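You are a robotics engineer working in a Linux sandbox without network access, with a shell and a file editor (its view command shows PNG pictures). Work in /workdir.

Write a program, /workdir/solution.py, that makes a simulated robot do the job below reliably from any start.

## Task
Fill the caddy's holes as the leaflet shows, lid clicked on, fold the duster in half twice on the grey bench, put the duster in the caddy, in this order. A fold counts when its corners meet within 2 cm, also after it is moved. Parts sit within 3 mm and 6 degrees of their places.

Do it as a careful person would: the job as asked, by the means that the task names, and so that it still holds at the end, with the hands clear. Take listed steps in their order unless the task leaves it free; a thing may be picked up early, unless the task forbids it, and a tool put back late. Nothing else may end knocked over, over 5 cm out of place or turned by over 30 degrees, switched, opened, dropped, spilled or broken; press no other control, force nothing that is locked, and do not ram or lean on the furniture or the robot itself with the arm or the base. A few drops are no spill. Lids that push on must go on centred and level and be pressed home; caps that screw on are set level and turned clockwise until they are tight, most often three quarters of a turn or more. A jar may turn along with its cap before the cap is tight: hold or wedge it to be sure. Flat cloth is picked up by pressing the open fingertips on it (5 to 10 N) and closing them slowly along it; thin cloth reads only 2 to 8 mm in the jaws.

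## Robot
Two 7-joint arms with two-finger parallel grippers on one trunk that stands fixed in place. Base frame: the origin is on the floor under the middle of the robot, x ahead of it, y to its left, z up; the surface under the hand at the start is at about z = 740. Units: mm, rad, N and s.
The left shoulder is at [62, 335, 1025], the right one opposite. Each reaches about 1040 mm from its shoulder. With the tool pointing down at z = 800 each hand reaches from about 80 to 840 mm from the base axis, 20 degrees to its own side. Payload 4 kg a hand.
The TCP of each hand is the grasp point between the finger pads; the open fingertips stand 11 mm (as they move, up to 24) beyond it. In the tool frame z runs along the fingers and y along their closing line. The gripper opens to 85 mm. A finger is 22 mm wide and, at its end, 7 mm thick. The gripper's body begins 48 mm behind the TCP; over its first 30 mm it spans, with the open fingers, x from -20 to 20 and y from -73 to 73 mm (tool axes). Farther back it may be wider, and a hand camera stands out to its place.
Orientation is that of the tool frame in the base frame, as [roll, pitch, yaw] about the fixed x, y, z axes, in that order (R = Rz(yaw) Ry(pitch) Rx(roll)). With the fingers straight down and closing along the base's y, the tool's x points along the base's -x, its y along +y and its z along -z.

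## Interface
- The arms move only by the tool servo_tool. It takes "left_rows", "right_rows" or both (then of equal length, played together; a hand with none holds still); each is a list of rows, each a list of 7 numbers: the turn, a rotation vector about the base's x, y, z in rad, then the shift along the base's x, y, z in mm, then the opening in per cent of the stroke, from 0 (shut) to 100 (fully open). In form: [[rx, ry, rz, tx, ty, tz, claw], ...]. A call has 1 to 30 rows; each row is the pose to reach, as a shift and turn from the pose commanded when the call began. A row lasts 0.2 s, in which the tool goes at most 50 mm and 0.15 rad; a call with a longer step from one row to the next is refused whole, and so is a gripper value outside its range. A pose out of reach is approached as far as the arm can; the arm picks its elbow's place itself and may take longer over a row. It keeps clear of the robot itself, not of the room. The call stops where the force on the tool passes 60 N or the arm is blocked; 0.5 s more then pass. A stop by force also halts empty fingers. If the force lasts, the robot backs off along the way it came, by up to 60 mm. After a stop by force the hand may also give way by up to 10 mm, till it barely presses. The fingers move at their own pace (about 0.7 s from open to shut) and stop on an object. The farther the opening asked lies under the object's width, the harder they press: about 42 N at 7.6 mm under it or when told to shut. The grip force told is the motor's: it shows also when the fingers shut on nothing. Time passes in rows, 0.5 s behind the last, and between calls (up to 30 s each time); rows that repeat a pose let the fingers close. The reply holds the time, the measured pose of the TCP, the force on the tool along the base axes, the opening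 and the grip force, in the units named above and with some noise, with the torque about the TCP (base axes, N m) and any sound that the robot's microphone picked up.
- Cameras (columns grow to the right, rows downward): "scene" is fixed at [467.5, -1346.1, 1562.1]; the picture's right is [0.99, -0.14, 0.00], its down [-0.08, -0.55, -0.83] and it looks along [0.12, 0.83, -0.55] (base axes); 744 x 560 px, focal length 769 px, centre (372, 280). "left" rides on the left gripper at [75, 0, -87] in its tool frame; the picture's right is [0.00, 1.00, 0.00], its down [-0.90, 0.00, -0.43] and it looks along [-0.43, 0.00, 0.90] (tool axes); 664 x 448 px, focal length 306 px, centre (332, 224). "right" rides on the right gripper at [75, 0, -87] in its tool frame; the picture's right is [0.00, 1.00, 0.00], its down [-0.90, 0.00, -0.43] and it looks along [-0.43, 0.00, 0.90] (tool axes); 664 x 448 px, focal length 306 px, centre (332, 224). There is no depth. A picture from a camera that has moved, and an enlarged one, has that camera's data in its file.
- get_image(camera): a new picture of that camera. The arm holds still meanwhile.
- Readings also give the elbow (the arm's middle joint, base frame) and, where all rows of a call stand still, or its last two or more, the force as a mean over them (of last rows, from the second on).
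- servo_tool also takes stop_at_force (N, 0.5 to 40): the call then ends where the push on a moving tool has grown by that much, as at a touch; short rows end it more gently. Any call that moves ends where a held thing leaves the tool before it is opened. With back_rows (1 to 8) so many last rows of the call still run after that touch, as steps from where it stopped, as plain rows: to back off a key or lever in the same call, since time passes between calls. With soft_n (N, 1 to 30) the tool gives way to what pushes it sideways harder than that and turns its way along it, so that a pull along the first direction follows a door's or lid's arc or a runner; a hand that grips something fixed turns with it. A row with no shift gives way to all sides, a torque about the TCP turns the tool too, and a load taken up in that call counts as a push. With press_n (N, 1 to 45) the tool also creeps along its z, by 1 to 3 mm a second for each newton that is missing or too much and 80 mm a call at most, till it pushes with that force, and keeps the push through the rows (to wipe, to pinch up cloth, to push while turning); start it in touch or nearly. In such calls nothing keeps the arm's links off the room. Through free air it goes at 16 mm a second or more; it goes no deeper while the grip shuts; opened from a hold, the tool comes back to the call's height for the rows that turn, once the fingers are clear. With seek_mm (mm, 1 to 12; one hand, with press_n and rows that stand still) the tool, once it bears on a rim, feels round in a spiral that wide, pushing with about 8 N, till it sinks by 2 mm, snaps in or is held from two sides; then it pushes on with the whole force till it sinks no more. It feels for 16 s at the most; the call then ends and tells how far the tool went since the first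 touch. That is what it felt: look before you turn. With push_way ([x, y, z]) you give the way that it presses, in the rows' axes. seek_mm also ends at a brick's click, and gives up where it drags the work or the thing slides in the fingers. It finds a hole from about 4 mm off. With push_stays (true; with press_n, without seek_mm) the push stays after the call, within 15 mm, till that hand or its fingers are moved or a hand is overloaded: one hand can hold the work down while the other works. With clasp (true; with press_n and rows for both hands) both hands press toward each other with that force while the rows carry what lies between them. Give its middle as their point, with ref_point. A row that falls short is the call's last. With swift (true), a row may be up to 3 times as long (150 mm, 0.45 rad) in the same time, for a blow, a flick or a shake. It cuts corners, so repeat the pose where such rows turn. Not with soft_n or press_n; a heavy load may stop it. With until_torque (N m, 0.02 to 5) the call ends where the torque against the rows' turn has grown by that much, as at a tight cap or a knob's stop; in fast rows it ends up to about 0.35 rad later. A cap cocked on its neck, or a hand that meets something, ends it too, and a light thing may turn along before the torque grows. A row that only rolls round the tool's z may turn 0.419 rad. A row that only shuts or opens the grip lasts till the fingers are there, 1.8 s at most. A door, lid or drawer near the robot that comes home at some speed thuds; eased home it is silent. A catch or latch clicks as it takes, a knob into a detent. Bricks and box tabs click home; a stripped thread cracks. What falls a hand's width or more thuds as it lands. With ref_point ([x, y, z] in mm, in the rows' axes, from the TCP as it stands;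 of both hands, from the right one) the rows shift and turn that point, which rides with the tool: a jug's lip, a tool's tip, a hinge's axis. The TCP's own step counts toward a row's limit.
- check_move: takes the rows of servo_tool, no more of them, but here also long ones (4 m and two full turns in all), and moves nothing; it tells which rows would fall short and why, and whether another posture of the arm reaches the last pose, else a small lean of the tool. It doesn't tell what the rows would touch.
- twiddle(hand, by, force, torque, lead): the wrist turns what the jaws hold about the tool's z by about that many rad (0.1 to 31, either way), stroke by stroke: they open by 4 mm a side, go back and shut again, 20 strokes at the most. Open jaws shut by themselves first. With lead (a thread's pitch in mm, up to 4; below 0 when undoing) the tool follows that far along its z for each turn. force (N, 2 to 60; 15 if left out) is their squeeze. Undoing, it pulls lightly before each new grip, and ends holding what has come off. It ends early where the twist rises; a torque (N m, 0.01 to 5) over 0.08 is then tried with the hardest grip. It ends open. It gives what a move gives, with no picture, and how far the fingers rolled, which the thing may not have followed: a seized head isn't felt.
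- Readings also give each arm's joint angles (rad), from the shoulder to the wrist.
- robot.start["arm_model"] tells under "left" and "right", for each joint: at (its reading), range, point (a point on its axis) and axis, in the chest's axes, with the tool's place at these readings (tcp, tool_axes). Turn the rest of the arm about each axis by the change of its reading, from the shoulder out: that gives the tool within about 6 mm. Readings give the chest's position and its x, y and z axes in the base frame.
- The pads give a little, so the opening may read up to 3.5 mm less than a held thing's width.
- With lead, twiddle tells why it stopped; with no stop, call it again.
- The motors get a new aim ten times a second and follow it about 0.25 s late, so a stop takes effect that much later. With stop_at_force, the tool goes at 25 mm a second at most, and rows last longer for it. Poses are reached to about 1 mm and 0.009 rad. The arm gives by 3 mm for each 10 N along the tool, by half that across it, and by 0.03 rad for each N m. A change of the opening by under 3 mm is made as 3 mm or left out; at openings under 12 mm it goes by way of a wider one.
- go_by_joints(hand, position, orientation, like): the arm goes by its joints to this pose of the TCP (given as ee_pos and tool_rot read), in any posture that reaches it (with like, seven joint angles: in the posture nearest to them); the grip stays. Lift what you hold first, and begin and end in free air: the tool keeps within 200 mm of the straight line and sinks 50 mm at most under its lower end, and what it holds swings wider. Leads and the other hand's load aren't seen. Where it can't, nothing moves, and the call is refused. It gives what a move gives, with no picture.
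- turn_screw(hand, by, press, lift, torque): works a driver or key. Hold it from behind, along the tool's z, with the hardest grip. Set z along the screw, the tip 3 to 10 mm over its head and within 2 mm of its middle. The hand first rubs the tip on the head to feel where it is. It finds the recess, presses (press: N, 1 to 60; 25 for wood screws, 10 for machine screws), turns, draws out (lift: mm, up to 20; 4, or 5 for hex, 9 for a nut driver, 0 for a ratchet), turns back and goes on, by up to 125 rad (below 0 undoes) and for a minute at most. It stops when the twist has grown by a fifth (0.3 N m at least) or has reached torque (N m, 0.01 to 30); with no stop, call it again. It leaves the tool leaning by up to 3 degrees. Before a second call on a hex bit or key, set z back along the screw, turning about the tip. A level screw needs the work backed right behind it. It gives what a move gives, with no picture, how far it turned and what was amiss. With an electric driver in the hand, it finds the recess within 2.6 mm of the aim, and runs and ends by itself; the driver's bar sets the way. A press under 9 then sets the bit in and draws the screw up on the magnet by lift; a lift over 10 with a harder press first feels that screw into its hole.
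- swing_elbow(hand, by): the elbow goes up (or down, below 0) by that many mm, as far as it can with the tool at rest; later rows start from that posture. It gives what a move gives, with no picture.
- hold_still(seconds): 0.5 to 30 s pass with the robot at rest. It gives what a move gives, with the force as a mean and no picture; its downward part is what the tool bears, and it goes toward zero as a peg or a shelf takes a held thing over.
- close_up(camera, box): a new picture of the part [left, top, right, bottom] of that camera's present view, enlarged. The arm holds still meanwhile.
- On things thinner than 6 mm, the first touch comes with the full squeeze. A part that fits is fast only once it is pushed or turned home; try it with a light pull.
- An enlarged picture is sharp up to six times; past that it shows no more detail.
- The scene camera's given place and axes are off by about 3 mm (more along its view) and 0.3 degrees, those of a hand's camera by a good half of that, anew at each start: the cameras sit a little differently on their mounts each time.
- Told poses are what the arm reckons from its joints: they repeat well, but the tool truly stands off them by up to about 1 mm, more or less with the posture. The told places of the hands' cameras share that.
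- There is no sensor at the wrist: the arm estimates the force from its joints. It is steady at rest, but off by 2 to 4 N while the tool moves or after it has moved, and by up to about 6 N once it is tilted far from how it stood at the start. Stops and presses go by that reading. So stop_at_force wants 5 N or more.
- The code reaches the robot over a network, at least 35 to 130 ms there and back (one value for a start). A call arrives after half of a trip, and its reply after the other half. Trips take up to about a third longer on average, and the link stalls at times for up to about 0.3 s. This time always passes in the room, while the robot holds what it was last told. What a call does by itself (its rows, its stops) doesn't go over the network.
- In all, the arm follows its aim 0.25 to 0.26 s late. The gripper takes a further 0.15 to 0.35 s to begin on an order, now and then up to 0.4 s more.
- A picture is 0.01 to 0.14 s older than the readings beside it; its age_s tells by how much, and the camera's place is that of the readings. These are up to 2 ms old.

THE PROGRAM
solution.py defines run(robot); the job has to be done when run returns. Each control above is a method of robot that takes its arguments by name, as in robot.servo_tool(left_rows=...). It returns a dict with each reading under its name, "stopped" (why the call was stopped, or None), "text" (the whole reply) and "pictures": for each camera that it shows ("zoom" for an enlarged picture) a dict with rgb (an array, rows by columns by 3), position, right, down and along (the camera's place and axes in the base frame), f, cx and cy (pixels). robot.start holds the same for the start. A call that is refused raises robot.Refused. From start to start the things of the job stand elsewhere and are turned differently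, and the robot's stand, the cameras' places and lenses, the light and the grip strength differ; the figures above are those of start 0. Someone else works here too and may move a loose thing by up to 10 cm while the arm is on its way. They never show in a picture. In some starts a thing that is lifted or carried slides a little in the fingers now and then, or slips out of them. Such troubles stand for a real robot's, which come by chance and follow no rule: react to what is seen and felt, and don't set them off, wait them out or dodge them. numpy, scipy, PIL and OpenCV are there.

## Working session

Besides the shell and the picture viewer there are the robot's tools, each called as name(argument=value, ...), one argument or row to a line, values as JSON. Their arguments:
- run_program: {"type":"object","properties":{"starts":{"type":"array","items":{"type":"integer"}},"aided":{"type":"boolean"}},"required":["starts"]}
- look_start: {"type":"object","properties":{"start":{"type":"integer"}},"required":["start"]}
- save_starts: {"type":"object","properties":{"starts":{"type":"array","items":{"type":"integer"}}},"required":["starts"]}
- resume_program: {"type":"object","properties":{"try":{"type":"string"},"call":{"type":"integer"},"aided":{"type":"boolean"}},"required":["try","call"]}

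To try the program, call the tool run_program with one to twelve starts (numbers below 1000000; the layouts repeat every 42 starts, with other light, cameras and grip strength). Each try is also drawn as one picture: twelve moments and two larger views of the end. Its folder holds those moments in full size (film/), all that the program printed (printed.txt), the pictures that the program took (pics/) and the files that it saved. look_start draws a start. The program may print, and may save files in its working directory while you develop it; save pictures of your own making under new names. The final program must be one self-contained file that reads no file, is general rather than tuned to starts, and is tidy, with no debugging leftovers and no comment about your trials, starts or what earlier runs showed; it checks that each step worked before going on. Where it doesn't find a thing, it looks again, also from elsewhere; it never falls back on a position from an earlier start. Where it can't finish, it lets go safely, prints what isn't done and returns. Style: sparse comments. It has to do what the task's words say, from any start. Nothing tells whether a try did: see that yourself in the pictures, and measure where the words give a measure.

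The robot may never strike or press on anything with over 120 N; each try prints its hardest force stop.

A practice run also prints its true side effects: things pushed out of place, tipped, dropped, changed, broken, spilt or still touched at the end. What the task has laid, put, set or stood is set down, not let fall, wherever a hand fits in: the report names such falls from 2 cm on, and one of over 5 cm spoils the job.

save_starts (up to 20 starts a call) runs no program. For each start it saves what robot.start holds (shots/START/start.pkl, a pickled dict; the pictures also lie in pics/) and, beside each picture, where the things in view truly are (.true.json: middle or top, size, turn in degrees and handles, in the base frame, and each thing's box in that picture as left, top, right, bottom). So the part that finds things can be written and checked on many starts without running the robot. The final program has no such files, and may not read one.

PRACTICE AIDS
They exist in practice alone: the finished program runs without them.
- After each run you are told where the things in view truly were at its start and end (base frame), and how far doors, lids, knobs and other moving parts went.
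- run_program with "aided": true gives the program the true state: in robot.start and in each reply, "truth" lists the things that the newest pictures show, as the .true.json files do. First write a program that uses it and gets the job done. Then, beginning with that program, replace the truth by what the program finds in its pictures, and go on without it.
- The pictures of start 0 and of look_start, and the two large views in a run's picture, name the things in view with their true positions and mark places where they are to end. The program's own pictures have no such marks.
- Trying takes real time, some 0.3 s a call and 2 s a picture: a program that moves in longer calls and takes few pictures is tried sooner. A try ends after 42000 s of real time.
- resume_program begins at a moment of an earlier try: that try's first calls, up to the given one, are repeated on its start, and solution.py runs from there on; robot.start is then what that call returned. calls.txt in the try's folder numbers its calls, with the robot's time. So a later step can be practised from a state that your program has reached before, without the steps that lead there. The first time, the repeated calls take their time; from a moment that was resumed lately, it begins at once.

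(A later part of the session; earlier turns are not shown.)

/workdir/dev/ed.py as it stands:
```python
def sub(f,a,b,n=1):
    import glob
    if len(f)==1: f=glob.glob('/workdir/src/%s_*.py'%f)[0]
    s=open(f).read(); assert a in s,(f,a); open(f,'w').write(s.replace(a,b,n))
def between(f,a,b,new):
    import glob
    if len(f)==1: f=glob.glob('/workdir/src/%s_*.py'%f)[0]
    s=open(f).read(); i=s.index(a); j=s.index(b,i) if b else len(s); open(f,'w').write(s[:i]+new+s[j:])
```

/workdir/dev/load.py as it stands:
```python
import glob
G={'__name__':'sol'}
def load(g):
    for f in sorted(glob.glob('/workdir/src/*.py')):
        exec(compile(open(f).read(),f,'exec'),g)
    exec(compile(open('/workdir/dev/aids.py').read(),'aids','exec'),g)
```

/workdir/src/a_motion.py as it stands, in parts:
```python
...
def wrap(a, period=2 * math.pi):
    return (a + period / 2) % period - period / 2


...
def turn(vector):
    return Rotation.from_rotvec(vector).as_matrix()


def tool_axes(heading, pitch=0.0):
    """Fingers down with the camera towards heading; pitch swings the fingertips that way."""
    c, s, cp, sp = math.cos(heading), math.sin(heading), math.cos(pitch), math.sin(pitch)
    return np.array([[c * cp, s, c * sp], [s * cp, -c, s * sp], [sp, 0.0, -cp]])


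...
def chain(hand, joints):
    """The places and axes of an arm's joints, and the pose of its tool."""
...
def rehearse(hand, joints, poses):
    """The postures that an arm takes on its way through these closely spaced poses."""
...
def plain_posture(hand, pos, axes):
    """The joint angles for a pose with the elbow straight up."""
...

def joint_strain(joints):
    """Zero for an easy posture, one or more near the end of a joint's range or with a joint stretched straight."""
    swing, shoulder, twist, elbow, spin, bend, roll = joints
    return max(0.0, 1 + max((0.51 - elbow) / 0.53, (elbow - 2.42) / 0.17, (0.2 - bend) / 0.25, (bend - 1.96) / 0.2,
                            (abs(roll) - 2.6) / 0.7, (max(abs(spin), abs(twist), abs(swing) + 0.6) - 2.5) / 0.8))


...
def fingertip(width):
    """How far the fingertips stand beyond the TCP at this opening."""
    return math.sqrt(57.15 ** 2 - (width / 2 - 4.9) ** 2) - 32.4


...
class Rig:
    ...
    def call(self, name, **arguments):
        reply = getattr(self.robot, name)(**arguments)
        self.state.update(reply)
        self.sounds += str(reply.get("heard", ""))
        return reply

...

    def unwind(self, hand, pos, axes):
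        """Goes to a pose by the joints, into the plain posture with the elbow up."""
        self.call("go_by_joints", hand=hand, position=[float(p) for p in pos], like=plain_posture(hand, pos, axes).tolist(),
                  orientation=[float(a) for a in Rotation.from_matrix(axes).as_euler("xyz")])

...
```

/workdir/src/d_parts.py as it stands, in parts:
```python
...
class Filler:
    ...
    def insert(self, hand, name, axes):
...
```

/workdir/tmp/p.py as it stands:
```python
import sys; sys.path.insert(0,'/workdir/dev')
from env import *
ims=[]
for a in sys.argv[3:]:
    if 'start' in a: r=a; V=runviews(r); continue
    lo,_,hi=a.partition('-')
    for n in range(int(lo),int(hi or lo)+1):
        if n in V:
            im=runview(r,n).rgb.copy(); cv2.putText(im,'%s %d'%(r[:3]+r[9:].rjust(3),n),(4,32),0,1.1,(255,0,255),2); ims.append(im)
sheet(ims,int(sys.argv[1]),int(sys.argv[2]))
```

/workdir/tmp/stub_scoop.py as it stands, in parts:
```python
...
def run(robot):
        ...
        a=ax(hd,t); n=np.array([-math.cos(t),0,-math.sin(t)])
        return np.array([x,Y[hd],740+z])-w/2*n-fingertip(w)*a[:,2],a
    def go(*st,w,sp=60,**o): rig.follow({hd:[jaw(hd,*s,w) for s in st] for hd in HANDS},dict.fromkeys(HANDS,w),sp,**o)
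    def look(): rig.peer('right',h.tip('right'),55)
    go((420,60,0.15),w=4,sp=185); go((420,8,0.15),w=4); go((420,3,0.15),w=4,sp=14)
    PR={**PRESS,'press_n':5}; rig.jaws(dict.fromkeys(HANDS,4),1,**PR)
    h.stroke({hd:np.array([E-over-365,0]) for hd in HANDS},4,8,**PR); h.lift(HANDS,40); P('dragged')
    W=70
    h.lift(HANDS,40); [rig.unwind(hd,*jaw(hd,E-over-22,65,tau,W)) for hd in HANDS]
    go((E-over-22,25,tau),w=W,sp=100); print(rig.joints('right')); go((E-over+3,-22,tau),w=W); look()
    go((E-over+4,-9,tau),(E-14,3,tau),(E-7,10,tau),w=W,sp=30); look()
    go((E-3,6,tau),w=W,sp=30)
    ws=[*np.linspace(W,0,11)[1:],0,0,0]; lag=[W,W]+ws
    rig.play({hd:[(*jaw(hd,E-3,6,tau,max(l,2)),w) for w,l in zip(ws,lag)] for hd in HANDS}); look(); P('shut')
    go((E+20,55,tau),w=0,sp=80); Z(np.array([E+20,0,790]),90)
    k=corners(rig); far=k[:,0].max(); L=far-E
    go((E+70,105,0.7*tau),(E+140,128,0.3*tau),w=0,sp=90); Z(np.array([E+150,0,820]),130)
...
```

```bash
cd /workdir && cat src/c_world.py
```

```text
SIZES = {"can": (26.0, 42.0), "lid": (27.0, 11.0), "stick": (13.0, 56.0), "bar": (16.0, 62.0), "brush": (12.0, 83.0)}
# For each part: its width in the jaws, the height on it that is gripped, and how far the fingertips pass that.
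GRIPS = {"can": (52.0, 30.0, 8.5), "lid": (53.5, 6.5, 4.2), "stick": (26.0, 40.0, 14.0),
         "bar": (24.0, 43.0, 15.0), "brush": (20.0, 39.0, 14.0)}
PARK = {hand: (np.array([385.0, 510.0 * SIDE[hand], 950.0]), tool_axes(0.0)) for hand in HANDS}


def hand_balls(width):
    """Balls (x, y, z, radius) that fill a hand, in its tool frame; the first sixteen are the pads."""
    half, tip = width / 2, fingertip(width)
    finger = [(x, half + 3, tip - z, 5) for x in (-6, 6) for z in (5, 14, 23, 32)]
    links = [(0, half + 7, tip - 26, 9), (0, 46, -78, 21), (0, 15, -68, 20), (55, 28, -148, 24)]
    links += [ball for x in (-6, 6) for ball in ((x, half + 18, tip - 50, 14), (x, half / 2 + 36, -56, 15))]
    body = [(80, 0, -97, 23), (-42, 0, -95, 24), (0, 0, -310, 56)] + [(0, 0, -z, 43) for z in range(118, 300, 32)]
    mirrored = [[(x, y * side, z, r) for x, y, z, r in balls for side in (1, -1)] for balls in (finger, links)]
    return np.array(mirrored[0] + mirrored[1] + body, float)


def placed(balls, pos, axes):
    return np.c_[pos + balls[:, :3] @ axes.T, balls[:, 3]]


def forearm_balls(hand, joints):
    points = chain(hand, joints)[0]
    return np.c_[np.linspace(points[5], points[3], 6), np.linspace(55, 70, 6)]


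def box_distance(*overhangs):
    overhangs = np.stack(np.broadcast_arrays(*overhangs))
    return np.linalg.norm(np.maximum(overhangs, 0), axis=0) + np.minimum(overhangs.max(0), 0)


def into(frame, points):
    """The two level coordinates of points in a frame given as x, y and yaw."""
    off = np.asarray(points)[..., :2] - frame[:2]
    return off @ way(frame[2]), off @ across(way(frame[2]))


def out_of(frame, points):
    points = np.array(points, float)
    points[..., :2] = frame[:2] + points[..., :2] @ np.array([way(frame[2]), across(way(frame[2]))])
    return points


def part_hull(name, origin, axes, margin=2.0):
    radius, height = SIZES[name]
    return origin + np.array([at((radius + margin) * way(a), z) for a in np.arange(0, 6.28, 0.4)
                              for z in (-margin, height + margin)]) @ axes.T


def part_balls(name, origin, axes):
    radius, height = SIZES[name]
    if name in ("can", "lid"):
        balls = [(*(radius - 5) * way(a), z, 5) for a in np.arange(0, 6.28, 0.785) for z in (5, height - 5)]
    else:
        balls = [(0, 0, z, radius) for z in np.linspace(radius, height - radius, 4)]
    return placed(np.array(balls, float), origin, axes)


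def is_lying(axes):
    return abs(axes[2, 2]) < 0.5


def resting(name, ground, lying):
    """Makes rows of x, y and yaw into poses of a part that stands, or lies with its top towards yaw."""
    width, height, _ = GRIPS[name]
    if lying:
        return standing(lambda rows: ground(rows) + width / 2, turn([0, math.pi / 2, 0]), height * UP)
    return standing(ground)


def pose_of(poses, row):
    origins, axes = poses(np.array([row], float))
    return origins[0], axes[0]


def row_of(name, origin, axes):
    return at(origin + GRIPS[name][1] * axes[:, 2], bearing(axes[:, 2 if is_lying(axes) else 0]))


class Workplace:
    """What stands where, and how the hands get about among it."""

    def __init__(self, rig):
        self.rig = rig
        self.bench = self.caddy = self.leaflet = None
        self.parts = {}
        self.heap = np.zeros((0, 2))

    def bench_margin(self, points):
        u, v = into(self.bench, points)
        return np.minimum(BENCH_HALF[0] - np.abs(u), BENCH_HALF[1] - np.abs(v))

    def ground(self, points):
        """The height that a thing at these places rests on."""
        u, v = into(self.caddy, points)
        return np.where((np.abs(u) < 113) & (np.abs(v) < 155), np.where(v < -71, BLOCK_TOP, CADDY_FLOOR), BENCH_Z)

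    def caddy_distance(self, points):
        u, v = into(self.caddy, points)
        tray = np.maximum(np.abs(u), np.abs(v - TRAY_MIDDLE[1]))
        return np.minimum(box_distance(np.abs(u) - 113, np.abs(v + 113) - 42, points[..., 2] - BLOCK_TOP),
                          box_distance(np.abs(tray - 109) - 4, points[..., 2] - TRAY_TOP))

    def leaflet_distance(self, points):
        u, v = into(self.leaflet, points)
        height = points[..., 2] - BENCH_Z
        return box_distance(np.abs(u) - 214, np.max([0.5 * height - 0.866 * (v + 104), height - 270, v - 100], 0))

    def room_on_bench(self, points):
        """How far these places on the bench are from its edges, the caddy and the leaflet."""
        u, v = into(self.caddy, points)
        p, q = into(self.leaflet, points)
        return np.min([self.bench_margin(points), box_distance(np.abs(u) - 113, np.abs(v) - 155),
                       box_distance(np.abs(p) - 214, np.maximum(-104 - q, q - 400))], 0)

    def arm_balls(self, hand):
        rig = self.rig
        return np.r_[placed(hand_balls(rig.width(hand)), rig.pos(hand), rig.axes(hand)), forearm_balls(hand, rig.joints(hand))]

    def clearance(self, balls, skip=(), others=None):
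        """The least distance from these balls to anything but the bench, the duster and the skipped things."""
        points, radii = balls[:, :3], balls[:, 3]
        u, v = into(self.bench, points)
        distances = [self.leaflet_distance(points), BENCH_HALF[0] + 50 - u, BENCH_HALF[1] + 180 - v]
        if "caddy" not in skip and self.caddy is not None:
            distances.append(self.caddy_distance(points))
        for name, (origin, axes) in self.parts.items():
            if name not in skip:
                radius, height = SIZES[name]
                x, y, z = ((points - origin) @ axes).T
                distances.append(box_distance(np.hypot(x, y) - radius, np.abs(z - height / 2) - height / 2))
        if others is not None:
            distances.append((np.linalg.norm(points[:, None] - others[:, :3], axis=2) - others[:, 3]).min(1) - 25)
        return float((np.min(distances, 0) - radii).min())

    def heap_distance(self, balls):
        if not len(self.heap):
            return 999.0
        level = np.linalg.norm(balls[:, None, :2] - self.heap, axis=2).min(1)
        return float((box_distance(level - 4, balls[:, 2] - BENCH_Z - 60) - balls[:, 3]).min())

    def route(self, hand, pos, axes, balls, loaded):
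        """The fault and the waypoints of the best way to a pose; a load stays low, over the bench and beside the duster."""
        rig = self.rig
        start, others = rig.pos(hand), self.arm_balls(OTHER[hand])

        def room(pose):
            now = placed(balls, *pose)
            return min(self.clearance(now, others=others), self.heap_distance(now) + 10)

        def ease(joints):
            return min(self.clearance(forearm_balls(hand, joints), others=others) - 10, 60 * (1.25 - joint_strain(joints)))

        def footing(pose):
            below = at(pose[0] + 20 * pose[1][:, 2], BENCH_Z)
            return min(self.bench_margin(below), self.heap_distance(np.array([[*below, 0]])))

        ends = (start, rig.axes(hand)), (pos, axes)
        wanted = min(12.0 if loaded else 18.0, min(map(room, ends)) - 1)
        sure, easy = min(40.0, min(map(footing, ends)) - 1), min(0.0, ease(rig.joints(hand)) - 3)
        halfway, half_turned = next(rig.legs(hand, [(pos, axes)]))[0](0.5)
        outward = unit((halfway - SHOULDER[hand])[:2])
        upright = tool_axes(split_axes(half_turned)[0])
        best = math.inf, None
        for height, (radius, turned) in itertools.product(
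                (0, 860, 915, 970, 1050), ((0, None), (520, half_turned), (400, half_turned), (630, half_turned), (520, upright))):
            goals = [(at(start, height), None)] * bool(height > start[2] + 5)
            if radius:
                goals.append((at(SHOULDER[hand][:2] + radius * outward, max(height, halfway[2])), turned))
            goals += [(at(pos, height), axes)] * bool(height > pos[2] + 5) + [(pos, axes)]
            poses = rig.poses_along(hand, goals)
            fault = max(0, wanted - min(map(room, poses)))
            if loaded:
                fault += max(0, sure - min(map(footing, poses))) / 20
            if fault < best[0] - 0.1:
                fault += max(0, easy - min(map(ease, rehearse(hand, rig.joints(hand), poses))))
            if fault < best[0] - 0.1:
                best = fault, goals
            if fault < 0.1:
                break
        return best

    def travel(self, hand, pos, axes, claw=None, load=None):
        """Brings a hand through free air to a pose; load is balls in its tool frame."""
        rig = self.rig
        loaded = load is not None
        balls = np.concatenate([hand_balls(max(rig.width(hand), claw or 0))] + [load] * loaded)
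        if rig.is_at(hand, pos, axes, 1.0) and claw in (None, rig.claw[hand]):
            return
        for attempt in range(3):
            if attempt == 2 and not loaded:
                self.unwind(hand)
            self.straighten(hand, 40 if attempt == 0 else 2)
            fault, goals = self.route(hand, pos, axes, balls, loaded)
            if fault > 4:
                note("ROUTE fault", hand, attempt, float(fault), pos, rig.joints(hand))
            if fault > (4, 8, 16)[attempt]:
                continue
            held = rig.width(hand)
            rig.follow({hand: goals}, {hand: claw}, 140 if loaded else 185)
            if loaded and rig.width(hand) < held - 2.5:
                raise Failed("the load left the fingers")
            if rig.is_at(hand, pos, axes):
                return
        raise Failed(f"the {hand} hand did not reach its place")

    def straighten(self, hand, sag):
        """Brings an arm's elbow back up if it has sunk by more than sag."""
        rig = self.rig
        top = chain(hand, plain_posture(hand, rig.pos(hand), rig.axes(hand)))[0][3, 2]
        sunk = top - chain(hand, rig.joints(hand))[0][3, 2]
        if sunk > sag:
            with contextlib.suppress(rig.robot.Refused):
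                rig.call("swing_elbow", hand=hand, by=float(sunk))

    def unwind(self, hand):
        """Lifts an empty hand well clear and brings its arm back into the plain posture."""
        rig = self.rig
        rig.shift(hand, max(0.0, 1030 - rig.pos(hand)[2]) * UP)
        with contextlib.suppress(rig.robot.Refused):
            rig.unwind(hand, np.array([460.0, 310.0 * SIDE[hand], 1060.0]), tool_axes(0.0))

    def park(self, hand):
        if norm(self.rig.pos(hand) - PARK[hand][0]) > 10:
            self.travel(hand, *PARK[hand], claw=STROKE)

    def viewpoint(self, hand, point, height, unlike=()):
        """A pose from which a hand's camera looks down on a point, away from the given camera places."""
        outward = bearing(point - SHOULDER[hand])
        now = split_axes(self.rig.axes(hand))[0]
        others, balls = self.arm_balls(OTHER[hand]), hand_balls(STROKE)
        best = None
        for swing, pitch, scale in itertools.product(np.arange(-2.4, 2.5, 0.4), (-0.25, 0, 0.2, 0.45, 0.7), (1, 0.75)):
            axes = tool_axes(outward + swing, pitch)
            sight = axes @ CAMERA_AXES @ [0, -0.27, 1]
            camera = point + sight * scale * height / sight[2]
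            pos = camera - axes @ CAMERA_AT
            effort = strain(hand, pos, axes)
            cost = effort + 20 * max(effort - 0.9, 0) + 4 * norm(sight[:2]) ** 2 + 3 * (1 - scale)
            cost += 0.2 * abs(wrap(outward + swing - now)) + sum(max(0, 3 - norm(camera - u) / 50) for u in unlike)
            if best is None or cost < best[0]:
                cost += max(0, 25 - self.clearance(placed(balls, pos, axes), others=others))
            if best is None or cost < best[0]:
                best = cost, pos, axes
        return best[1:]

    def overlook(self, point, height=420.0, unlike=(), hand=None):
        point = at(point, BENCH_Z)
        hand = hand or ("left" if point[1] > 0 else "right")
        if abs(self.rig.pos(OTHER[hand])[1] - point[1]) < 330:
            self.park(OTHER[hand])
        self.travel(hand, *self.viewpoint(hand, point, height, unlike), claw=STROKE)
        return self.picture(hand)

    def picture(self, camera):
        view = self.rig.look(camera)
        view.balance(self.rig.cast.get(camera), self.bench_box())
        corners = lattice(*[(-0.9, 0.9)] * 3)
        balls = np.concatenate([self.arm_balls(hand) for hand in HANDS if hand != camera])
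        return view.without([ball[:3] + ball[3] * corners for ball in balls])

    def bench_box(self):
        return self.bench[:2] - BENCH_HALF, self.bench[:2] + [60, BENCH_HALF[1]]

    def survey(self):
        """Finds the bench, the leaflet and the caddy, and returns views of the bench."""
        rig = self.rig
        first = [rig.view_of(camera, rig.robot.start["pictures"][camera]) for camera in HANDS]
        views = []
        for x, y in ((530, 330), (560, 170), (500, 450)):
            rig.follow({hand: [(at((x, y * SIDE[hand]), 1075), tool_axes(0.0, 0.15))] for hand in HANDS})
            views += [rig.look(hand) for hand in HANDS]
            wide = first + views + [rig.look("scene")]
            if self.find_furniture(wide):
                break
        else:
            raise Failed("the bench and the leaflet were not found")
        for view in wide:
            view.balance(None, self.bench_box())
        for hand, view in zip(HANDS, views[-2:]):
            rig.cast[hand] = view.cast
            rig.mount[hand] = mount_offset([view, rig.peer(hand, rig.pos(hand), 45)], rig.width(hand))
        rig.cast["scene"] = wide[-1].cast
        views += [self.overlook(self.bench[:2] + [-170, y]) for y in (380, -40)]
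        if not self.find_caddy(wide + views[-2:]):
            self.seek_caddy()
        self.find_heap(views)
        return views

    def find_furniture(self, views):
        rows = lattice(np.arange(450, 1000, 7), np.arange(-550, 550, 7), [0])
        self.bench, bench_score = search(bench_shape(), views, standing(), rows, (1, 1, 0.001), 5, 2)
        rows = lattice(np.arange(0, 320, 20), np.arange(-440, 440, 20), np.arange(-2.17, -0.9, 0.12)) + self.bench
        self.leaflet, leaflet_score = search(leaflet_shape(), views, standing(), rows, (1, 1, 0.005), 10, 2)
        note("furniture", self.bench, bench_score, self.leaflet, leaflet_score)
        return bench_score > 0.25 and leaflet_score > 0.28

    def find_caddy(self, views):
        rows = lattice(np.arange(-270, 220, 16), np.arange(-540, 540, 16), np.arange(0, 6.28, 0.175)) + self.bench
        found, score = search(caddy_shape(), views, standing(), rows, (1, 1, 0.008), 8, 1.5)
        note("caddy", found, score)
        if score > 0.35:
            self.set_caddy(found)
        return score > 0.35

    def seek_caddy(self):
        places = [self.bench[:2] + [-120, y] for y in (-330, -100, 150, 400)]
        for place in places if self.caddy is None else [self.caddy[:2]] + places:
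            if self.find_caddy([self.overlook(place)]):
                return
        raise Failed("the caddy was not found")

    def set_caddy(self, frame):
        """Takes the caddy's new place, with the parts that are in it."""
        for name, (origin, axes) in self.parts.items():
            u, v = into(self.caddy, origin)
            if abs(u) < 113 and abs(v) < 155:
                self.parts[name] = out_of(frame, [u, v, origin[2]]), turn((frame[2] - self.caddy[2]) * UP) @ axes
        self.caddy = np.array(frame[:3])

    def find_heap(self, views):
        places = out_of(self.bench, lattice(np.arange(-380, 300, 6), np.arange(-640, 640, 6), [BENCH_Z + 14]))
        seen = sum(view.shows(places).astype(int) for view in views)
        yellow = sum(sample(view.yellow() * view.open, view.project(places)) for view in views)
        self.heap = places[(yellow > 0.6 * seen) & (seen > 0), :2]

    def hulls(self, but=None):
        """Points round the leaflet and round each known part."""
        board = [leaflet_point(x, rise) for x in (-218, 218) for rise in (-0.03, 1.02)] + [(218, 104, 0), (-218, 104, 0)]
        parts = [part_hull(name, *pose) for name, pose in self.parts.items() if name != but]
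        return [out_of(self.leaflet, np.add(board, BENCH_Z * UP))] + parts

    def spot_part(self, name, views, places, lying=False):
        """The score and the pose of the best match of a part at or between these places."""
        yaws = np.arange(0, 6.28, 0.314) if lying else (0, 0.52, 1.05) if name == "bar" else (0,)
        rows = np.concatenate([np.c_[places[:, :2], np.full(len(places), yaw)] for yaw in yaws])
        poses, spin = resting(name, self.ground, lying), 0.04 if lying else 0.07 * (name == "bar")
        row, score = search(SHAPES[name], [view.without(self.hulls(name), self.heap) for view in views], poses, rows, (1, 1, spin), 3, 1.2)
        note("spot", name, lying, row, score)
        return score, pose_of(poses, row)

    def find_parts(self, views):
        places = out_of(self.bench, lattice(np.arange(-345, 260, 4), np.arange(-605, 605, 4)))
        places = places[self.room_on_bench(places) > 5]
        views = [view.without([out_of(self.caddy, lattice((-115, 115), (-157, 157), (BENCH_Z, TRAY_TOP)))]) for view in views]
        for name in ("bar", "can", "stick", "lid", "brush"):
            score, pose = self.spot_part(name, views, places)
            if score > 0.33:
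                self.parts[name] = pose

    def seek_part(self, name, near, empty):
        """Looks for a part, standing or lying, first near a place and then all over, but not at the empty spots."""
        middles = [self.bench[:2] + [x, y] for x in (-200, 20) for y in (0, 380, -380)]
        for middle in middles if near is None else [near[:2]] + middles:
            with contextlib.suppress(Failed):
                views = [self.overlook(middle, 360)]
                views.append(self.overlook(middle, 360, [views[0].origin]))
                places = at(middle, BENCH_Z + 15) + lattice(np.arange(-220, 221, 4), np.arange(-240, 241, 4), [0])
                pixels = np.array([view.project(places) for view in views])
                inside = np.all((pixels > 35) & (pixels < views[0].size - 35), 2).any(0) & (self.bench_margin(places) > 8)
                for spot in empty:
                    inside &= np.linalg.norm(places[:, :2] - spot, axis=1) > 14
                rests = (False,) if name == "lid" else (False, True)
                score, pose = max((self.spot_part(name, views, places[inside], lying) for lying in rests), key=lambda match: match[0])
                if score > 0.33:
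                    self.parts[name] = pose
                    return
        raise Failed(f"the {name} was not found")
```

```bash
cd /workdir && cat > tmp/k1.py <<'E'
import sys; sys.path.insert(0,'/workdir/dev')
import load; load.load(globals())
np.set_printoptions(precision=2,suppress=True,linewidth=200)
def flipped(j):
    j=j.copy(); j[4]=wrap(j[4]+math.pi); j[5]*=-1; j[6]=wrap(j[6]+math.pi); return j
def jaw(hd,x,y,z,t,s,w):
    a=turn([0,-t,0])@turn([SIDE[hd]*s,0,0])@tool_axes(SIDE[hd]*math.pi/2); n=np.array([-math.cos(t),0,-math.sin(t)])
    return np.array([x,y*SIDE[hd],740+z])-w/2*n-fingertip(w)*a[:,2],a
hd='right'
for Y,s in ((62,0),(140,0.25)):
  for E in (215,315,465):
    tau=0.35 if E<240 else 0.5
    far=E+290
    st=[(E-46,65,tau,s,70),(E-21,-22,tau,s,70),(E-3,6,tau,s,70),(E-3,6,tau,s,2),(E+20,55,tau,s,2),(E+70,105,0.7*tau,0.7*s,2),(E+140,128,0.3*tau,0.3*s,2),(far-85,110,0,0,2),(far-40,65,0,0,2),(far-21,8,0,0,2)]
    j=flipped(plain_posture(hd,*jaw(hd,st[0][0],Y,*st[0][1:])))
    print('E',E,'Y',Y,j,chain(hd,j)[0][3])
    for k,(a,b) in enumerate(zip(st,st[1:])):
        ps=[jaw(hd,q[0],Y,*q[1:]) for q in np.linspace(a,b,12)]
        j=rehearse(hd,j,ps)[-1]
        if k in (0,3,4,5,6,8): print('   ',k,j,chain(hd,j)[0][3].astype(int))
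E
python3 tmp/k1.py; tail -22 runs/058_start21/trace.txt | cut -c1-420
```

```text
E 215 Y 62 [ 1.46  0.38 -0.    2.39 -2.3  -0.47 -0.66] [  77.45 -175.15 1416.1 ]
    0 [ 1.91  0.84  0.76  2.43 -1.83  0.2  -1.11] [ -43  -34 1305]
    3 [ 2.15  0.74  1.16  2.39 -0.99  0.42 -1.81] [ -94  -92 1336]
    4 [ 1.98  0.64  1.31  2.23 -0.76  0.67 -1.76] [ -40  -98 1362]
    5 [ 1.6   0.64  1.21  1.98 -0.7   0.93 -1.63] [  51  -77 1361]
    6 [ 1.28  0.76  1.07  1.76 -0.75  1.09 -1.53] [ 142  -50 1329]
    8 [ 1.08  0.99  0.91  1.65 -0.91  0.98 -1.41] [ 226  -20 1257]
E 315 Y 62 [ 1.27  0.44 -0.    2.37 -1.88 -0.5  -0.88] [ 113.61 -158.1  1405.55]
    0 [ 1.2   0.74  0.02  2.38 -1.2  -0.48 -1.55] [ 163  -64 1335]
    3 [ 1.25  0.52  0.12  2.35 -1.71 -0.4  -0.96] [ 125 -132 1391]
    4 [ 0.75  0.39 -0.19  2.14 -2.39 -0.53  0.01] [ 177 -220 1414]
    5 [ 0.38  0.51 -0.4   1.78 -2.74 -0.82  0.58] [ 250 -254 1392]
    6 [ 0.27  0.72 -0.44  1.44 -2.81 -1.05  0.79] [ 328 -254 1340]
    8 [ 0.28  0.97 -0.39  1.29 -2.75 -0.96  0.83] [ 394 -235 1262]
E 465 Y 62 [ 0.85  0.53 -0.    2.14 -1.88 -0.39 -0.45] [ 200.06 -169.3  1388.04]
    0 [ 0.85  0.78  0.06  2.12 -1.25 -0.33 -1.09] [ 255 -108 1325]
    3 [ 0.85  0.61  0.08  2.08 -1.85 -0.31 -0.44] [ 218 -149 1370]
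    4 [ 0.39  0.59 -0.36  1.78 -2.41 -0.64  0.33] [ 276 -240 1374]
    5 [ 0.22  0.78 -0.52  1.3  -2.63 -1.06  0.74] [ 349 -264 1323]
    6 [ 0.25  1.06 -0.54  0.75 -2.67 -1.42  0.96] [ 415 -239 1231]
    8 [ 0.32  1.39 -0.51  0.28 -2.64 -1.51  1.12] [ 453 -200 1101]
E 215 Y 140 [ 1.45  0.41 -0.    2.39 -2.51 -0.66 -0.49] [  80.91 -161.99 1410.46]
    0 [ 1.54  0.74  0.24  2.42 -2.2  -0.29 -0.75] [  69  -47 1336]
    3 [ 1.37  0.47  0.04  2.38 -2.43 -0.59 -0.46] [  97 -143 1400]
    4 [ 1.01  0.28 -0.04  2.29 -2.63 -0.67  0.08] [ 123 -230 1429]
    5 [ 0.61  0.3  -0.09  2.09 -2.92 -0.74  0.7 ] [ 160 -259 1427]
    6 [ 0.38  0.45 -0.14  1.9  -3.06 -0.8   1.  ] [ 230 -260 1403]
    8 [ 0.35  0.74 -0.11  1.78 -3.02 -0.63  1.04] [ 325 -232 1336]
E 315 Y 140 [ 1.25  0.47 -0.    2.37 -2.15 -0.67 -0.66] [ 119.8  -147.01 1399.41]
    0 [ 1.3   0.78  0.17  2.37 -1.69 -0.44 -1.12] [ 139  -44 1323]
    3 [ 1.2   0.55  0.07  2.34 -2.04 -0.59 -0.68] [ 138 -124 1383]
    4 [ 0.79  0.38 -0.09  2.18 -2.4  -0.63  0.05] [ 168 -220 1416]
    5 [ 0.36  0.44 -0.27  1.88 -2.77 -0.79  0.71] [ 227 -267 1406]
    6 [ 0.18  0.64 -0.34  1.58 -2.9  -0.97  0.97] [ 307 -285 1362]
    8 [ 0.19  0.9  -0.29  1.42 -2.84 -0.86  1.  ] [ 384 -269 1286]
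E 465 Y 140 [ 0.85  0.56 -0.    2.13 -2.04 -0.61 -0.32] [ 207.79 -162.29 1381.75]
    0 [ 0.9   0.81  0.14  2.1  -1.74 -0.44 -0.65] [ 249  -92 1315]
    3 [ 0.81  0.64  0.02  2.06 -2.01 -0.57 -0.3 ] [ 233 -149 1363]
    4 [ 0.44  0.57 -0.23  1.82 -2.39 -0.72  0.35] [ 264 -233 1379]
    5 [ 0.17  0.72 -0.42  1.4  -2.66 -1.02  0.84] [ 332 -282 1342]
    6 [ 0.12  0.97 -0.47  0.93 -2.74 -1.32  1.06] [ 404 -288 1262]
    8 [ 0.17  1.26 -0.45  0.6  -2.71 -1.34  1.15] [ 455 -264 1154]
215 t411.2 (34s) go_by_joints {'hand': 'left', 'position': [291.9578102612913, 82.0, 835.9800477019742], 'like': [1.2457508368033745, 0.4216837459433337, 0.0, 2.431707973869962, 1.3486015971038035, 0.4845062041719482, 2.1874105830368564], 'orientation': [2.641592653589793, 0.0, 1.5707963267948966]} l [291.9  82.  835.9] hd90 lean[29. -0.] w3.6 F[-0.2  2.1 -0.6] J[ 1.2  0.4 -0.1  2.4  1.4  0.5  2.2]  C[[293, -56, 735]
216 t425.1 (41s) go_by_joints {'hand': 'right', 'position': [291.9578102612913, -42.0, 835.9800477019742], 'like': [1.2883608154904738, 0.46343696674239254, -0.0, 2.3151180004497203, 1.185494989397908, 0.5199738736170884, 2.3273310264115388], 'orientation': [-2.641592653589793, 0.0, -1.5707963267948966]} r [292.  -41.9 835.7] hd-90 lean[29. -0.] w4.7 F[ 1.9 -2.3  1.7] J[ 1.2  0.5 -0.1  2.3  1.2  0.6  2.3]  C[[293, -5
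217 t426.6 (42s) servo_tool {'left_rows': 2, 'right_rows': 2} l [292.3  82.1 796.1] hd90 lean[28.  0.] w70.5 F[-0.7  1.   1.4] J[ 1.2  0.6 -0.   2.5  1.7  0.5  1.9] r [291.5 -41.6 796.3] hd-90 lean[29.  0.] w70.7 F[ 1.5 -2.7  1.8] J[1.3 0.6 0.  2.3 1.5 0.5 2. ]  C[[293, -56, 735], [604, -65, 741], [609, -59, 741], [295, -56, 735]] 
218 t428.3 (44s) servo_tool {'left_rows': 5, 'right_rows': 5} l [316.2  81.3 748.4] hd90 lean[29. -0.] w70.5 F[ 0.3  0.4 -0.3] J[ 1.1  0.7 -0.1  2.4  2.   0.6  1.5] r [317.4 -42.6 748.6] hd-90 lean[29.  0.] w70.7 F[ 1.8 -1.8  2.1] J[1.2 0.7 0.  2.3 1.8 0.5 1.7]  C[[293, -56, 735], [604, -65, 741], [609, -59, 741], [295, -56, 735]] 
219 t428.3 (44s) close_up {'camera': 'right', 'box': [132, 145, 530, 413]}  
220 t430.7 (49s) servo_tool {'left_rows': 8, 'right_rows': 8} l [331.9  83.  782.3] hd90 lean[29. -0.] w70.5 F[-0.4  0.3  0.1] J[1.1 0.6 0.  2.4 1.9 0.5 1.8] r [331.3 -41.4 781.3] hd-90 lean[29.  0.] w70.7 F[ 1.4 -4.   0.1] J[1.2 0.6 0.1 2.3 1.6 0.4 2. ]  C[[306, -56, 758], [604, -65, 741], [610, -59, 741], [308, -55, 755]] 
221 t430.7 (50s) close_up {'camera': 'right', 'box': [132, 145, 530, 413]}  
222 t431.8 (52s) servo_tool {'left_rows': 2, 'right_rows': 2} l [334.4  81.4 776.5] hd90 lean[29.  0.] w70.5 F[-0.4  0.3  0.1] J[1.1 0.6 0.  2.4 1.9 0.5 1.7] r [335.1 -42.2 776.9] hd-90 lean[29. -0.] w70.7 F[ 1.5 -2.8  1.4] J[1.2 0.7 0.1 2.3 1.7 0.4 1.9]  C[[306, -53, 762], [604, -65, 741], [610, -59, 741], [308, -52, 759]] 
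223 t435.3 (63s) servo_tool {'left_rows': 13, 'right_rows': 13} l [301.9  81.3 770.2] hd90 lean[29. -0.] w2.1 F[ 0.7 -0.6  5.9] J[ 1.2  0.7 -0.1  2.5  1.9  0.5  1.6] r [301.6 -41.9 770.2] hd-90 lean[29.  0.] w3.1 F[ 4.8 -2.2  6. ] J[1.3 0.7 0.1 2.3 1.7 0.4 1.8]  C[[302, -49, 770], [599, -69, 741], [605, -64, 741], [304, -49, 764]] 
224 t435.3 (64s) close_up {'camera': 'right', 'box': [144, 141, 518, 394]}  
225 t436.9 (71s) servo_tool {'left_rows': 4, 'right_rows': 4} l [323.   83.  814.3] hd90 lean[28.  0.] w1.6 F[0.5 0.2 0.1] J[1.2 0.5 0.1 2.4 1.6 0.4 2.1] r [321.9 -42.7 814.7] hd-90 lean[28. -0.] w2.1 F[ 2.  -2.3  1.1] J[1.2 0.5 0.  2.3 1.3 0.4 2.3]  C[[322, -50, 815], [597, -72, 741], [602, -66, 741], [324, -50, 809]] 
226 t436.9 (72s) close_up {'camera': 'scene', 'box': [47, 216, 203, 334]}  
227 t440.9 (87s) servo_tool {'left_rows': 10, 'right_rows': 10} l [450.5  81.9 892.5] hd90 lean[9. 0.] w1.6 F[-0.6  0.4 -0.7] J[-0.1  1.1 -1.6  1.8  1.3  1.5  3.1] r [452.1 -41.4 891.7] hd-90 lean[ 9. -0.] w2.1 F[ 1.3 -2.1  1. ] J[-0.   1.1 -1.5  1.7  1.2  1.5  3.1]  C[[452, -48, 892], [597, -71, 741], [603, -66, 741], [453, -48, 886]] 
228 t440.9 (88s) close_up {'camera': 'scene', 'box': [91, 142, 318, 312]}  
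229 t443.4 (99s) servo_tool {'left_rows': 15, 'right_rows': 15} l [474.3  82.9 885.6] hd91 lean[5. 0.] w1.6 F[ 0.3 -1.  -0.7] J[-0.   1.5 -2.   1.7  1.6  2.   3.1] r [474.7 -41.3 885.3] hd-90 lean[ 6. -0.] w2.1 F[ 0.6 -3.2  1.6] J[ 0.1  1.5 -2.   1.6  1.6  2.   3.1]  C[[475, -48, 885], [597, -71, 741], [603, -66, 741], [475, -48, 879]] left hand out of reach, approached as far as the arm can: row 3 (row 3: joint 6, 7
230 t443.4 (100s) close_up {'camera': 'right', 'box': [144, 141, 518, 394]}  
231 t443.4 (101s) close_up {'camera': 'scene', 'box': [167, 175, 333, 301]}  
232 t446.1 (107s) servo_tool {'left_rows': 5, 'right_rows': 5} l [474.3  82.9 885.7] hd91 lean[6. 0.] w30.4 F[ 0.3 -0.9 -0.7] J[-0.   1.5 -2.   1.7  1.6  2.   3.1] r [475.2 -41.8 885.3] hd-90 lean[ 6. -0.] w29.9 F[ 1.4 -3.1  1.7] J[ 0.   1.5 -2.   1.6  1.6  2.   3.1]  C[[553, -43, 743], [597, -71, 741], [603, -66, 741], [518, -26, 743]] 
233 t446.1 (107s) close_up {'camera': 'right', 'box': [143, 142, 519, 395]}  
234 t447.2 (108s) servo_tool {'left_rows': 30, 'right_rows': 30} l [474.9  84.  885.7] hd91 lean[6. 0.] w30.4 F[ 0.1 -0.5  0.1] J[-0.   1.5 -2.   1.7  1.6  2.   3.1] r [477.2 -41.8 880.9] hd-91 lean[6. 0.] w29.9 F[ 0.8 -2.6  2.6] J[ 0.1  1.5 -2.   1.6  1.6  2.   3.1]  C[[553, -43, 743], [597, -71, 741], [603, -66, 741], [518, -26, 743]] left hand out of reach, approached as far as the arm can: row 1 (row 1: joint 6, 
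235 t447.2 (109s) close_up {'camera': 'right', 'box': [143, 142, 519, 395]}  
236 t447.2 (110s) close_up {'camera': 'scene', 'box': [167, 175, 333, 301]}  
```

```bash
cd /workdir && python3 - <<'E'
import sys; sys.path.insert(0,'dev')
from ed import *
sub('a','''    def unwind(self, hand, pos, axes):
        """Goes to a pose by the joints, into the plain posture with the elbow up."""
        self.call("go_by_joints", hand=hand, position=[float(p) for p in pos], like=plain_posture(hand, pos, axes).tolist(),
                  orientation=[float(a) for a in Rotation.from_matrix(axes).as_euler("xyz")])''','''    def unwind(self, hand, pos, axes, posture=plain_posture):
        """Goes to a pose by the joints, with the elbow up."""
        self.call("go_by_joints", hand=hand, position=[float(p) for p in pos], like=posture(hand, pos, axes).tolist(),
                  orientation=[float(a) for a in Rotation.from_matrix(axes).as_euler("xyz")])''')
sub('a','''def joint_strain(joints):''','''def backhand_posture(hand, pos, axes):
    """Like plain_posture, with the wrist bent the other way."""
    return wrap(plain_posture(hand, pos, axes) * [1, 1, 1, 1, 1, -1, 1] + [0, 0, 0, 0, math.pi, 0, math.pi])


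def joint_strain(joints):''')
E
sed -i 's/rig.unwind(hd,\*jaw(hd,E-over-22,65,tau,W))/rig.unwind(hd,*jaw(hd,E-over-22,120,tau,W),backhand_posture)/; s/h.lift(HANDS,40); \[rig/h.lift(HANDS,90); [rig/' tmp/stub_scoop.py; cp tmp/stub_scoop.py solution.py; echo 0 > tmp/exp
```

```text
(no output)
```

resume_program(
  try="044_start21",
  call=207,
  aided=true,
)

```text
start 21: the program ran to its end; ended at 445 s after 29 calls; force stops 0; side effects: none; picture: runs/059_start21/film.png
truly, at the start (base frame, mm): wooden caddy middle [560.0, -427.0, 757.0], turned -147.0 degrees; blue polish can middle [440.0, 119.0, 761.0], turned -165.0 degrees; white lime stick middle [455.0, -145.0, 768.0], turned 70.0 degrees; red rouge bar middle [416.0, -15.0, 771.0], turned 55.0 degrees; dabbing brush middle [384.0, -122.0, 781.0], turned -94.0 degrees; can lid middle [436.0, 245.0, 745.0], turned -158.0 degrees; duster middle [651.0, 141.0, 760.0], its own corners [[682.0, 242.0, 741.0], [663.0, 145.0, 741.0], [612.0, 3.0, 741.0], [648.0, 116.0, 756.0]], 19% lying open; grey bench top [675.0, -180.0, 740.0], turned -90.0 degrees; caddy top [583.0, -462.0, 746.0], turned -147.0 degrees
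truly, at the end (base frame, mm): wooden caddy middle [560.0, -427.0, 757.0], turned -147.0 degrees; blue polish can middle [561.0, -292.0, 767.0], turned 139.0 degrees; white lime stick middle [505.0, -328.0, 774.0], turned 73.0 degrees; red rouge bar middle [463.0, -357.0, 777.0], turned 33.0 degrees; dabbing brush middle [423.0, -382.0, 788.0], turned -91.0 degrees; can lid middle [561.0, -292.0, 786.0], turned -169.0 degrees; duster middle [559.0, 10.0, 744.0], its own corners [[647.0, -40.0, 746.0], [617.0, -82.0, 741.0], [623.0, -78.0, 741.0], [637.0, -25.0, 743.0]], 29% lying open; grey bench top [675.0, -180.0, 740.0], turned -90.0 degrees; caddy top [583.0, -463.0, 746.0], turned -147.0 degrees; leaflet middle [883.0, -241.0, 873.0], turned -98.0 degrees
dragged 3.9 4.7 [[294,-56,735],[604,-65,741],[609,-59,741],[296,-55,735]]
[ 1.4  0.6  0.2  2.3 -1.7 -0.4 -1.1]
shut 2.3 2.1 [[301,-44,772],[586,-84,741],[595,-78,742],[308,-48,758]]
z 1.6 2.1 [[322,-44,817],[586,-84,741],[595,-78,742],[329,-48,802]]
z 1.6 2.1 [[451,-44,893],[586,-84,741],[595,-78,742],[453,-48,878]]
z 1.6 2.1 [[576,-42,777],[587,-84,741],[595,-78,741],[575,-46,762]]
z 29.9 29.9 [[647,-40,746],[617,-82,741],[623,-78,741],[637,-25,743]]
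```

```bash
cd /workdir && cut -c1-20,60-520 runs/059_start21/trace.txt | grep -v close_up | tail -18; python3 tmp/p.py 4 450 059_start21 208-240
```

```text
219 t421.9 (51s) clo145, 530, 413]}  
220 t424.3 (57s) ser8} l [331.4  82.  781.5] hd90 lean[28.  0.] w70.5 F[-0.9 -0.7 -0.2] J[ 1.2  0.6  0.2  2.4 -1.2 -0.4 -1.4] r [331.7 -41.5 782.2] hd-90 lean[29.  0.] w70.7 F[ 0.1 -2.9 -0.1] J[ 1.4  0.7  0.4  2.3 -1.5 -0.2 -1.2]  C[[313, -52, 774], [604, -65, 741], [609, -59, 741], [311, -50, 764]] 
221 t424.3 (58s) clo145, 530, 413]}  
222 t425.5 (61s) ser2} l [334.8  82.  777.3] hd90 lean[29. -0.] w70.5 F[-0.5 -0.4  0.6] J[ 1.2  0.6  0.1  2.4 -1.2 -0.4 -1.5] r [335.1 -42.1 776.4] hd-90 lean[29. -0.] w70.7 F[ 0.2 -3.   2. ] J[ 1.4  0.7  0.4  2.3 -1.5 -0.2 -1.2]  C[[315, -48, 777], [604, -65, 741], [610, -59, 741], [312, -50, 759]] 
223 t429.0 (74s) ser 13} l [303.4  81.  771.6] hd90 lean[29. -0.] w2.3 F[ 1.2  0.6 10. ] J[ 1.3  0.7  0.1  2.5 -1.2 -0.5 -1.6] r [301.4 -42.  770. ] hd-90 lean[29. -0.] w2.1 F[ 5.2 -2.7  6.2] J[ 1.5  0.7  0.3  2.4 -1.5 -0.3 -1.4]  C[[301, -44, 772], [586, -84, 741], [595, -78, 742], [308, -48, 758]] 
224 t429.0 (75s) clo141, 518, 394]}  
225 t430.7 (82s) ser4} l [320.8  82.9 813.2] hd90 lean[28. -0.] w1.6 F[-0.5  0.7 -0.6] J[ 1.3  0.5  0.3  2.4 -1.6 -0.3 -1.1] r [322.8 -42.4 815.1] hd-90 lean[29. -0.] w2.1 F[ 1.6 -3.9  0.1] J[ 1.4  0.5  0.2  2.3 -1.9 -0.4 -0.8]  C[[322, -44, 817], [586, -84, 741], [595, -78, 742], [329, -48, 803]] 
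226 t430.7 (83s) clo16, 203, 334]}  
227 t433.7 (98s) ser 10} l [451.   82.3 892. ] hd90 lean[ 9. -0.] w1.6 F[ 0.9  1.  -0.1] J[ 0.3  0.5 -0.5  1.8 -2.7 -0.8  0.5] r [450.8 -42.1 891.8] hd-90 lean[8. 0.] w2.1 F[ 1.3 -2.3 -0.1] J[ 0.4  0.6 -0.5  1.7 -2.7 -0.8  0.5]  C[[451, -44, 893], [586, -84, 741], [595, -78, 742], [453, -48, 878]] 
228 t433.7 (99s) clo42, 318, 312]}  
229 t437.2 (117s) se: 14} l [576.9  80.9 778.3] hd90 lean[-3.  0.] w1.6 F[-2.1  0.4  9.9] J[ 0.2  1.  -0.5  1.3 -2.7 -1.   0.8] r [575.8 -40.5 776. ] hd-90 lean[-3.  0.] w2.1 F[-1.3 -2.7  9.2] J[ 0.3  1.  -0.5  1.2 -2.7 -1.1  0.8]  C[[576, -42, 777], [587, -84, 741], [595, -78, 741], [575, -46, 762]] 
230 t437.2 (119s) cl 141, 518, 394]}  
231 t437.2 (120s) cl 177, 329, 302]}  
232 t441.0 (133s) se 5} l [576.8  80.7 779.7] hd90 lean[-3.  0.] w29.9 F[-1.1  0.6 -0.5] J[ 0.2  1.  -0.5  1.3 -2.7 -1.   0.8] r [575.4 -40.8 776.8] hd-90 lean[-3.  0.] w29.9 F[-0.2 -2.6  2.4] J[ 0.3  1.  -0.5  1.2 -2.7 -1.1  0.8]  C[[586, -40, 778], [587, -84, 741], [595, -77, 741], [588, -30, 771]] 
233 t441.0 (134s) cl 142, 519, 395]}  
234 t444.8 (146s) se: 15} l [606.1  83.6 847.8] hd90 lean[5. 0.] w29.9 F[-0.7 -0.8 -0.2] J[ 0.2  0.9 -0.5  1.3 -2.7 -1.   0.8] r [608.2 -43.2 851.2] hd-90 lean[ 6. -0.] w29.9 F[ 1.5 -1.6 -0.7] J[ 0.3  0.9 -0.5  1.2 -2.6 -1.1  0.8]  C[[647, -40, 746], [617, -82, 741], [623, -78, 741], [637, -25, 743]] 
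235 t444.8 (146s) cl 142, 519, 395]}  
236 t444.8 (147s) cl 177, 329, 302]}  
```

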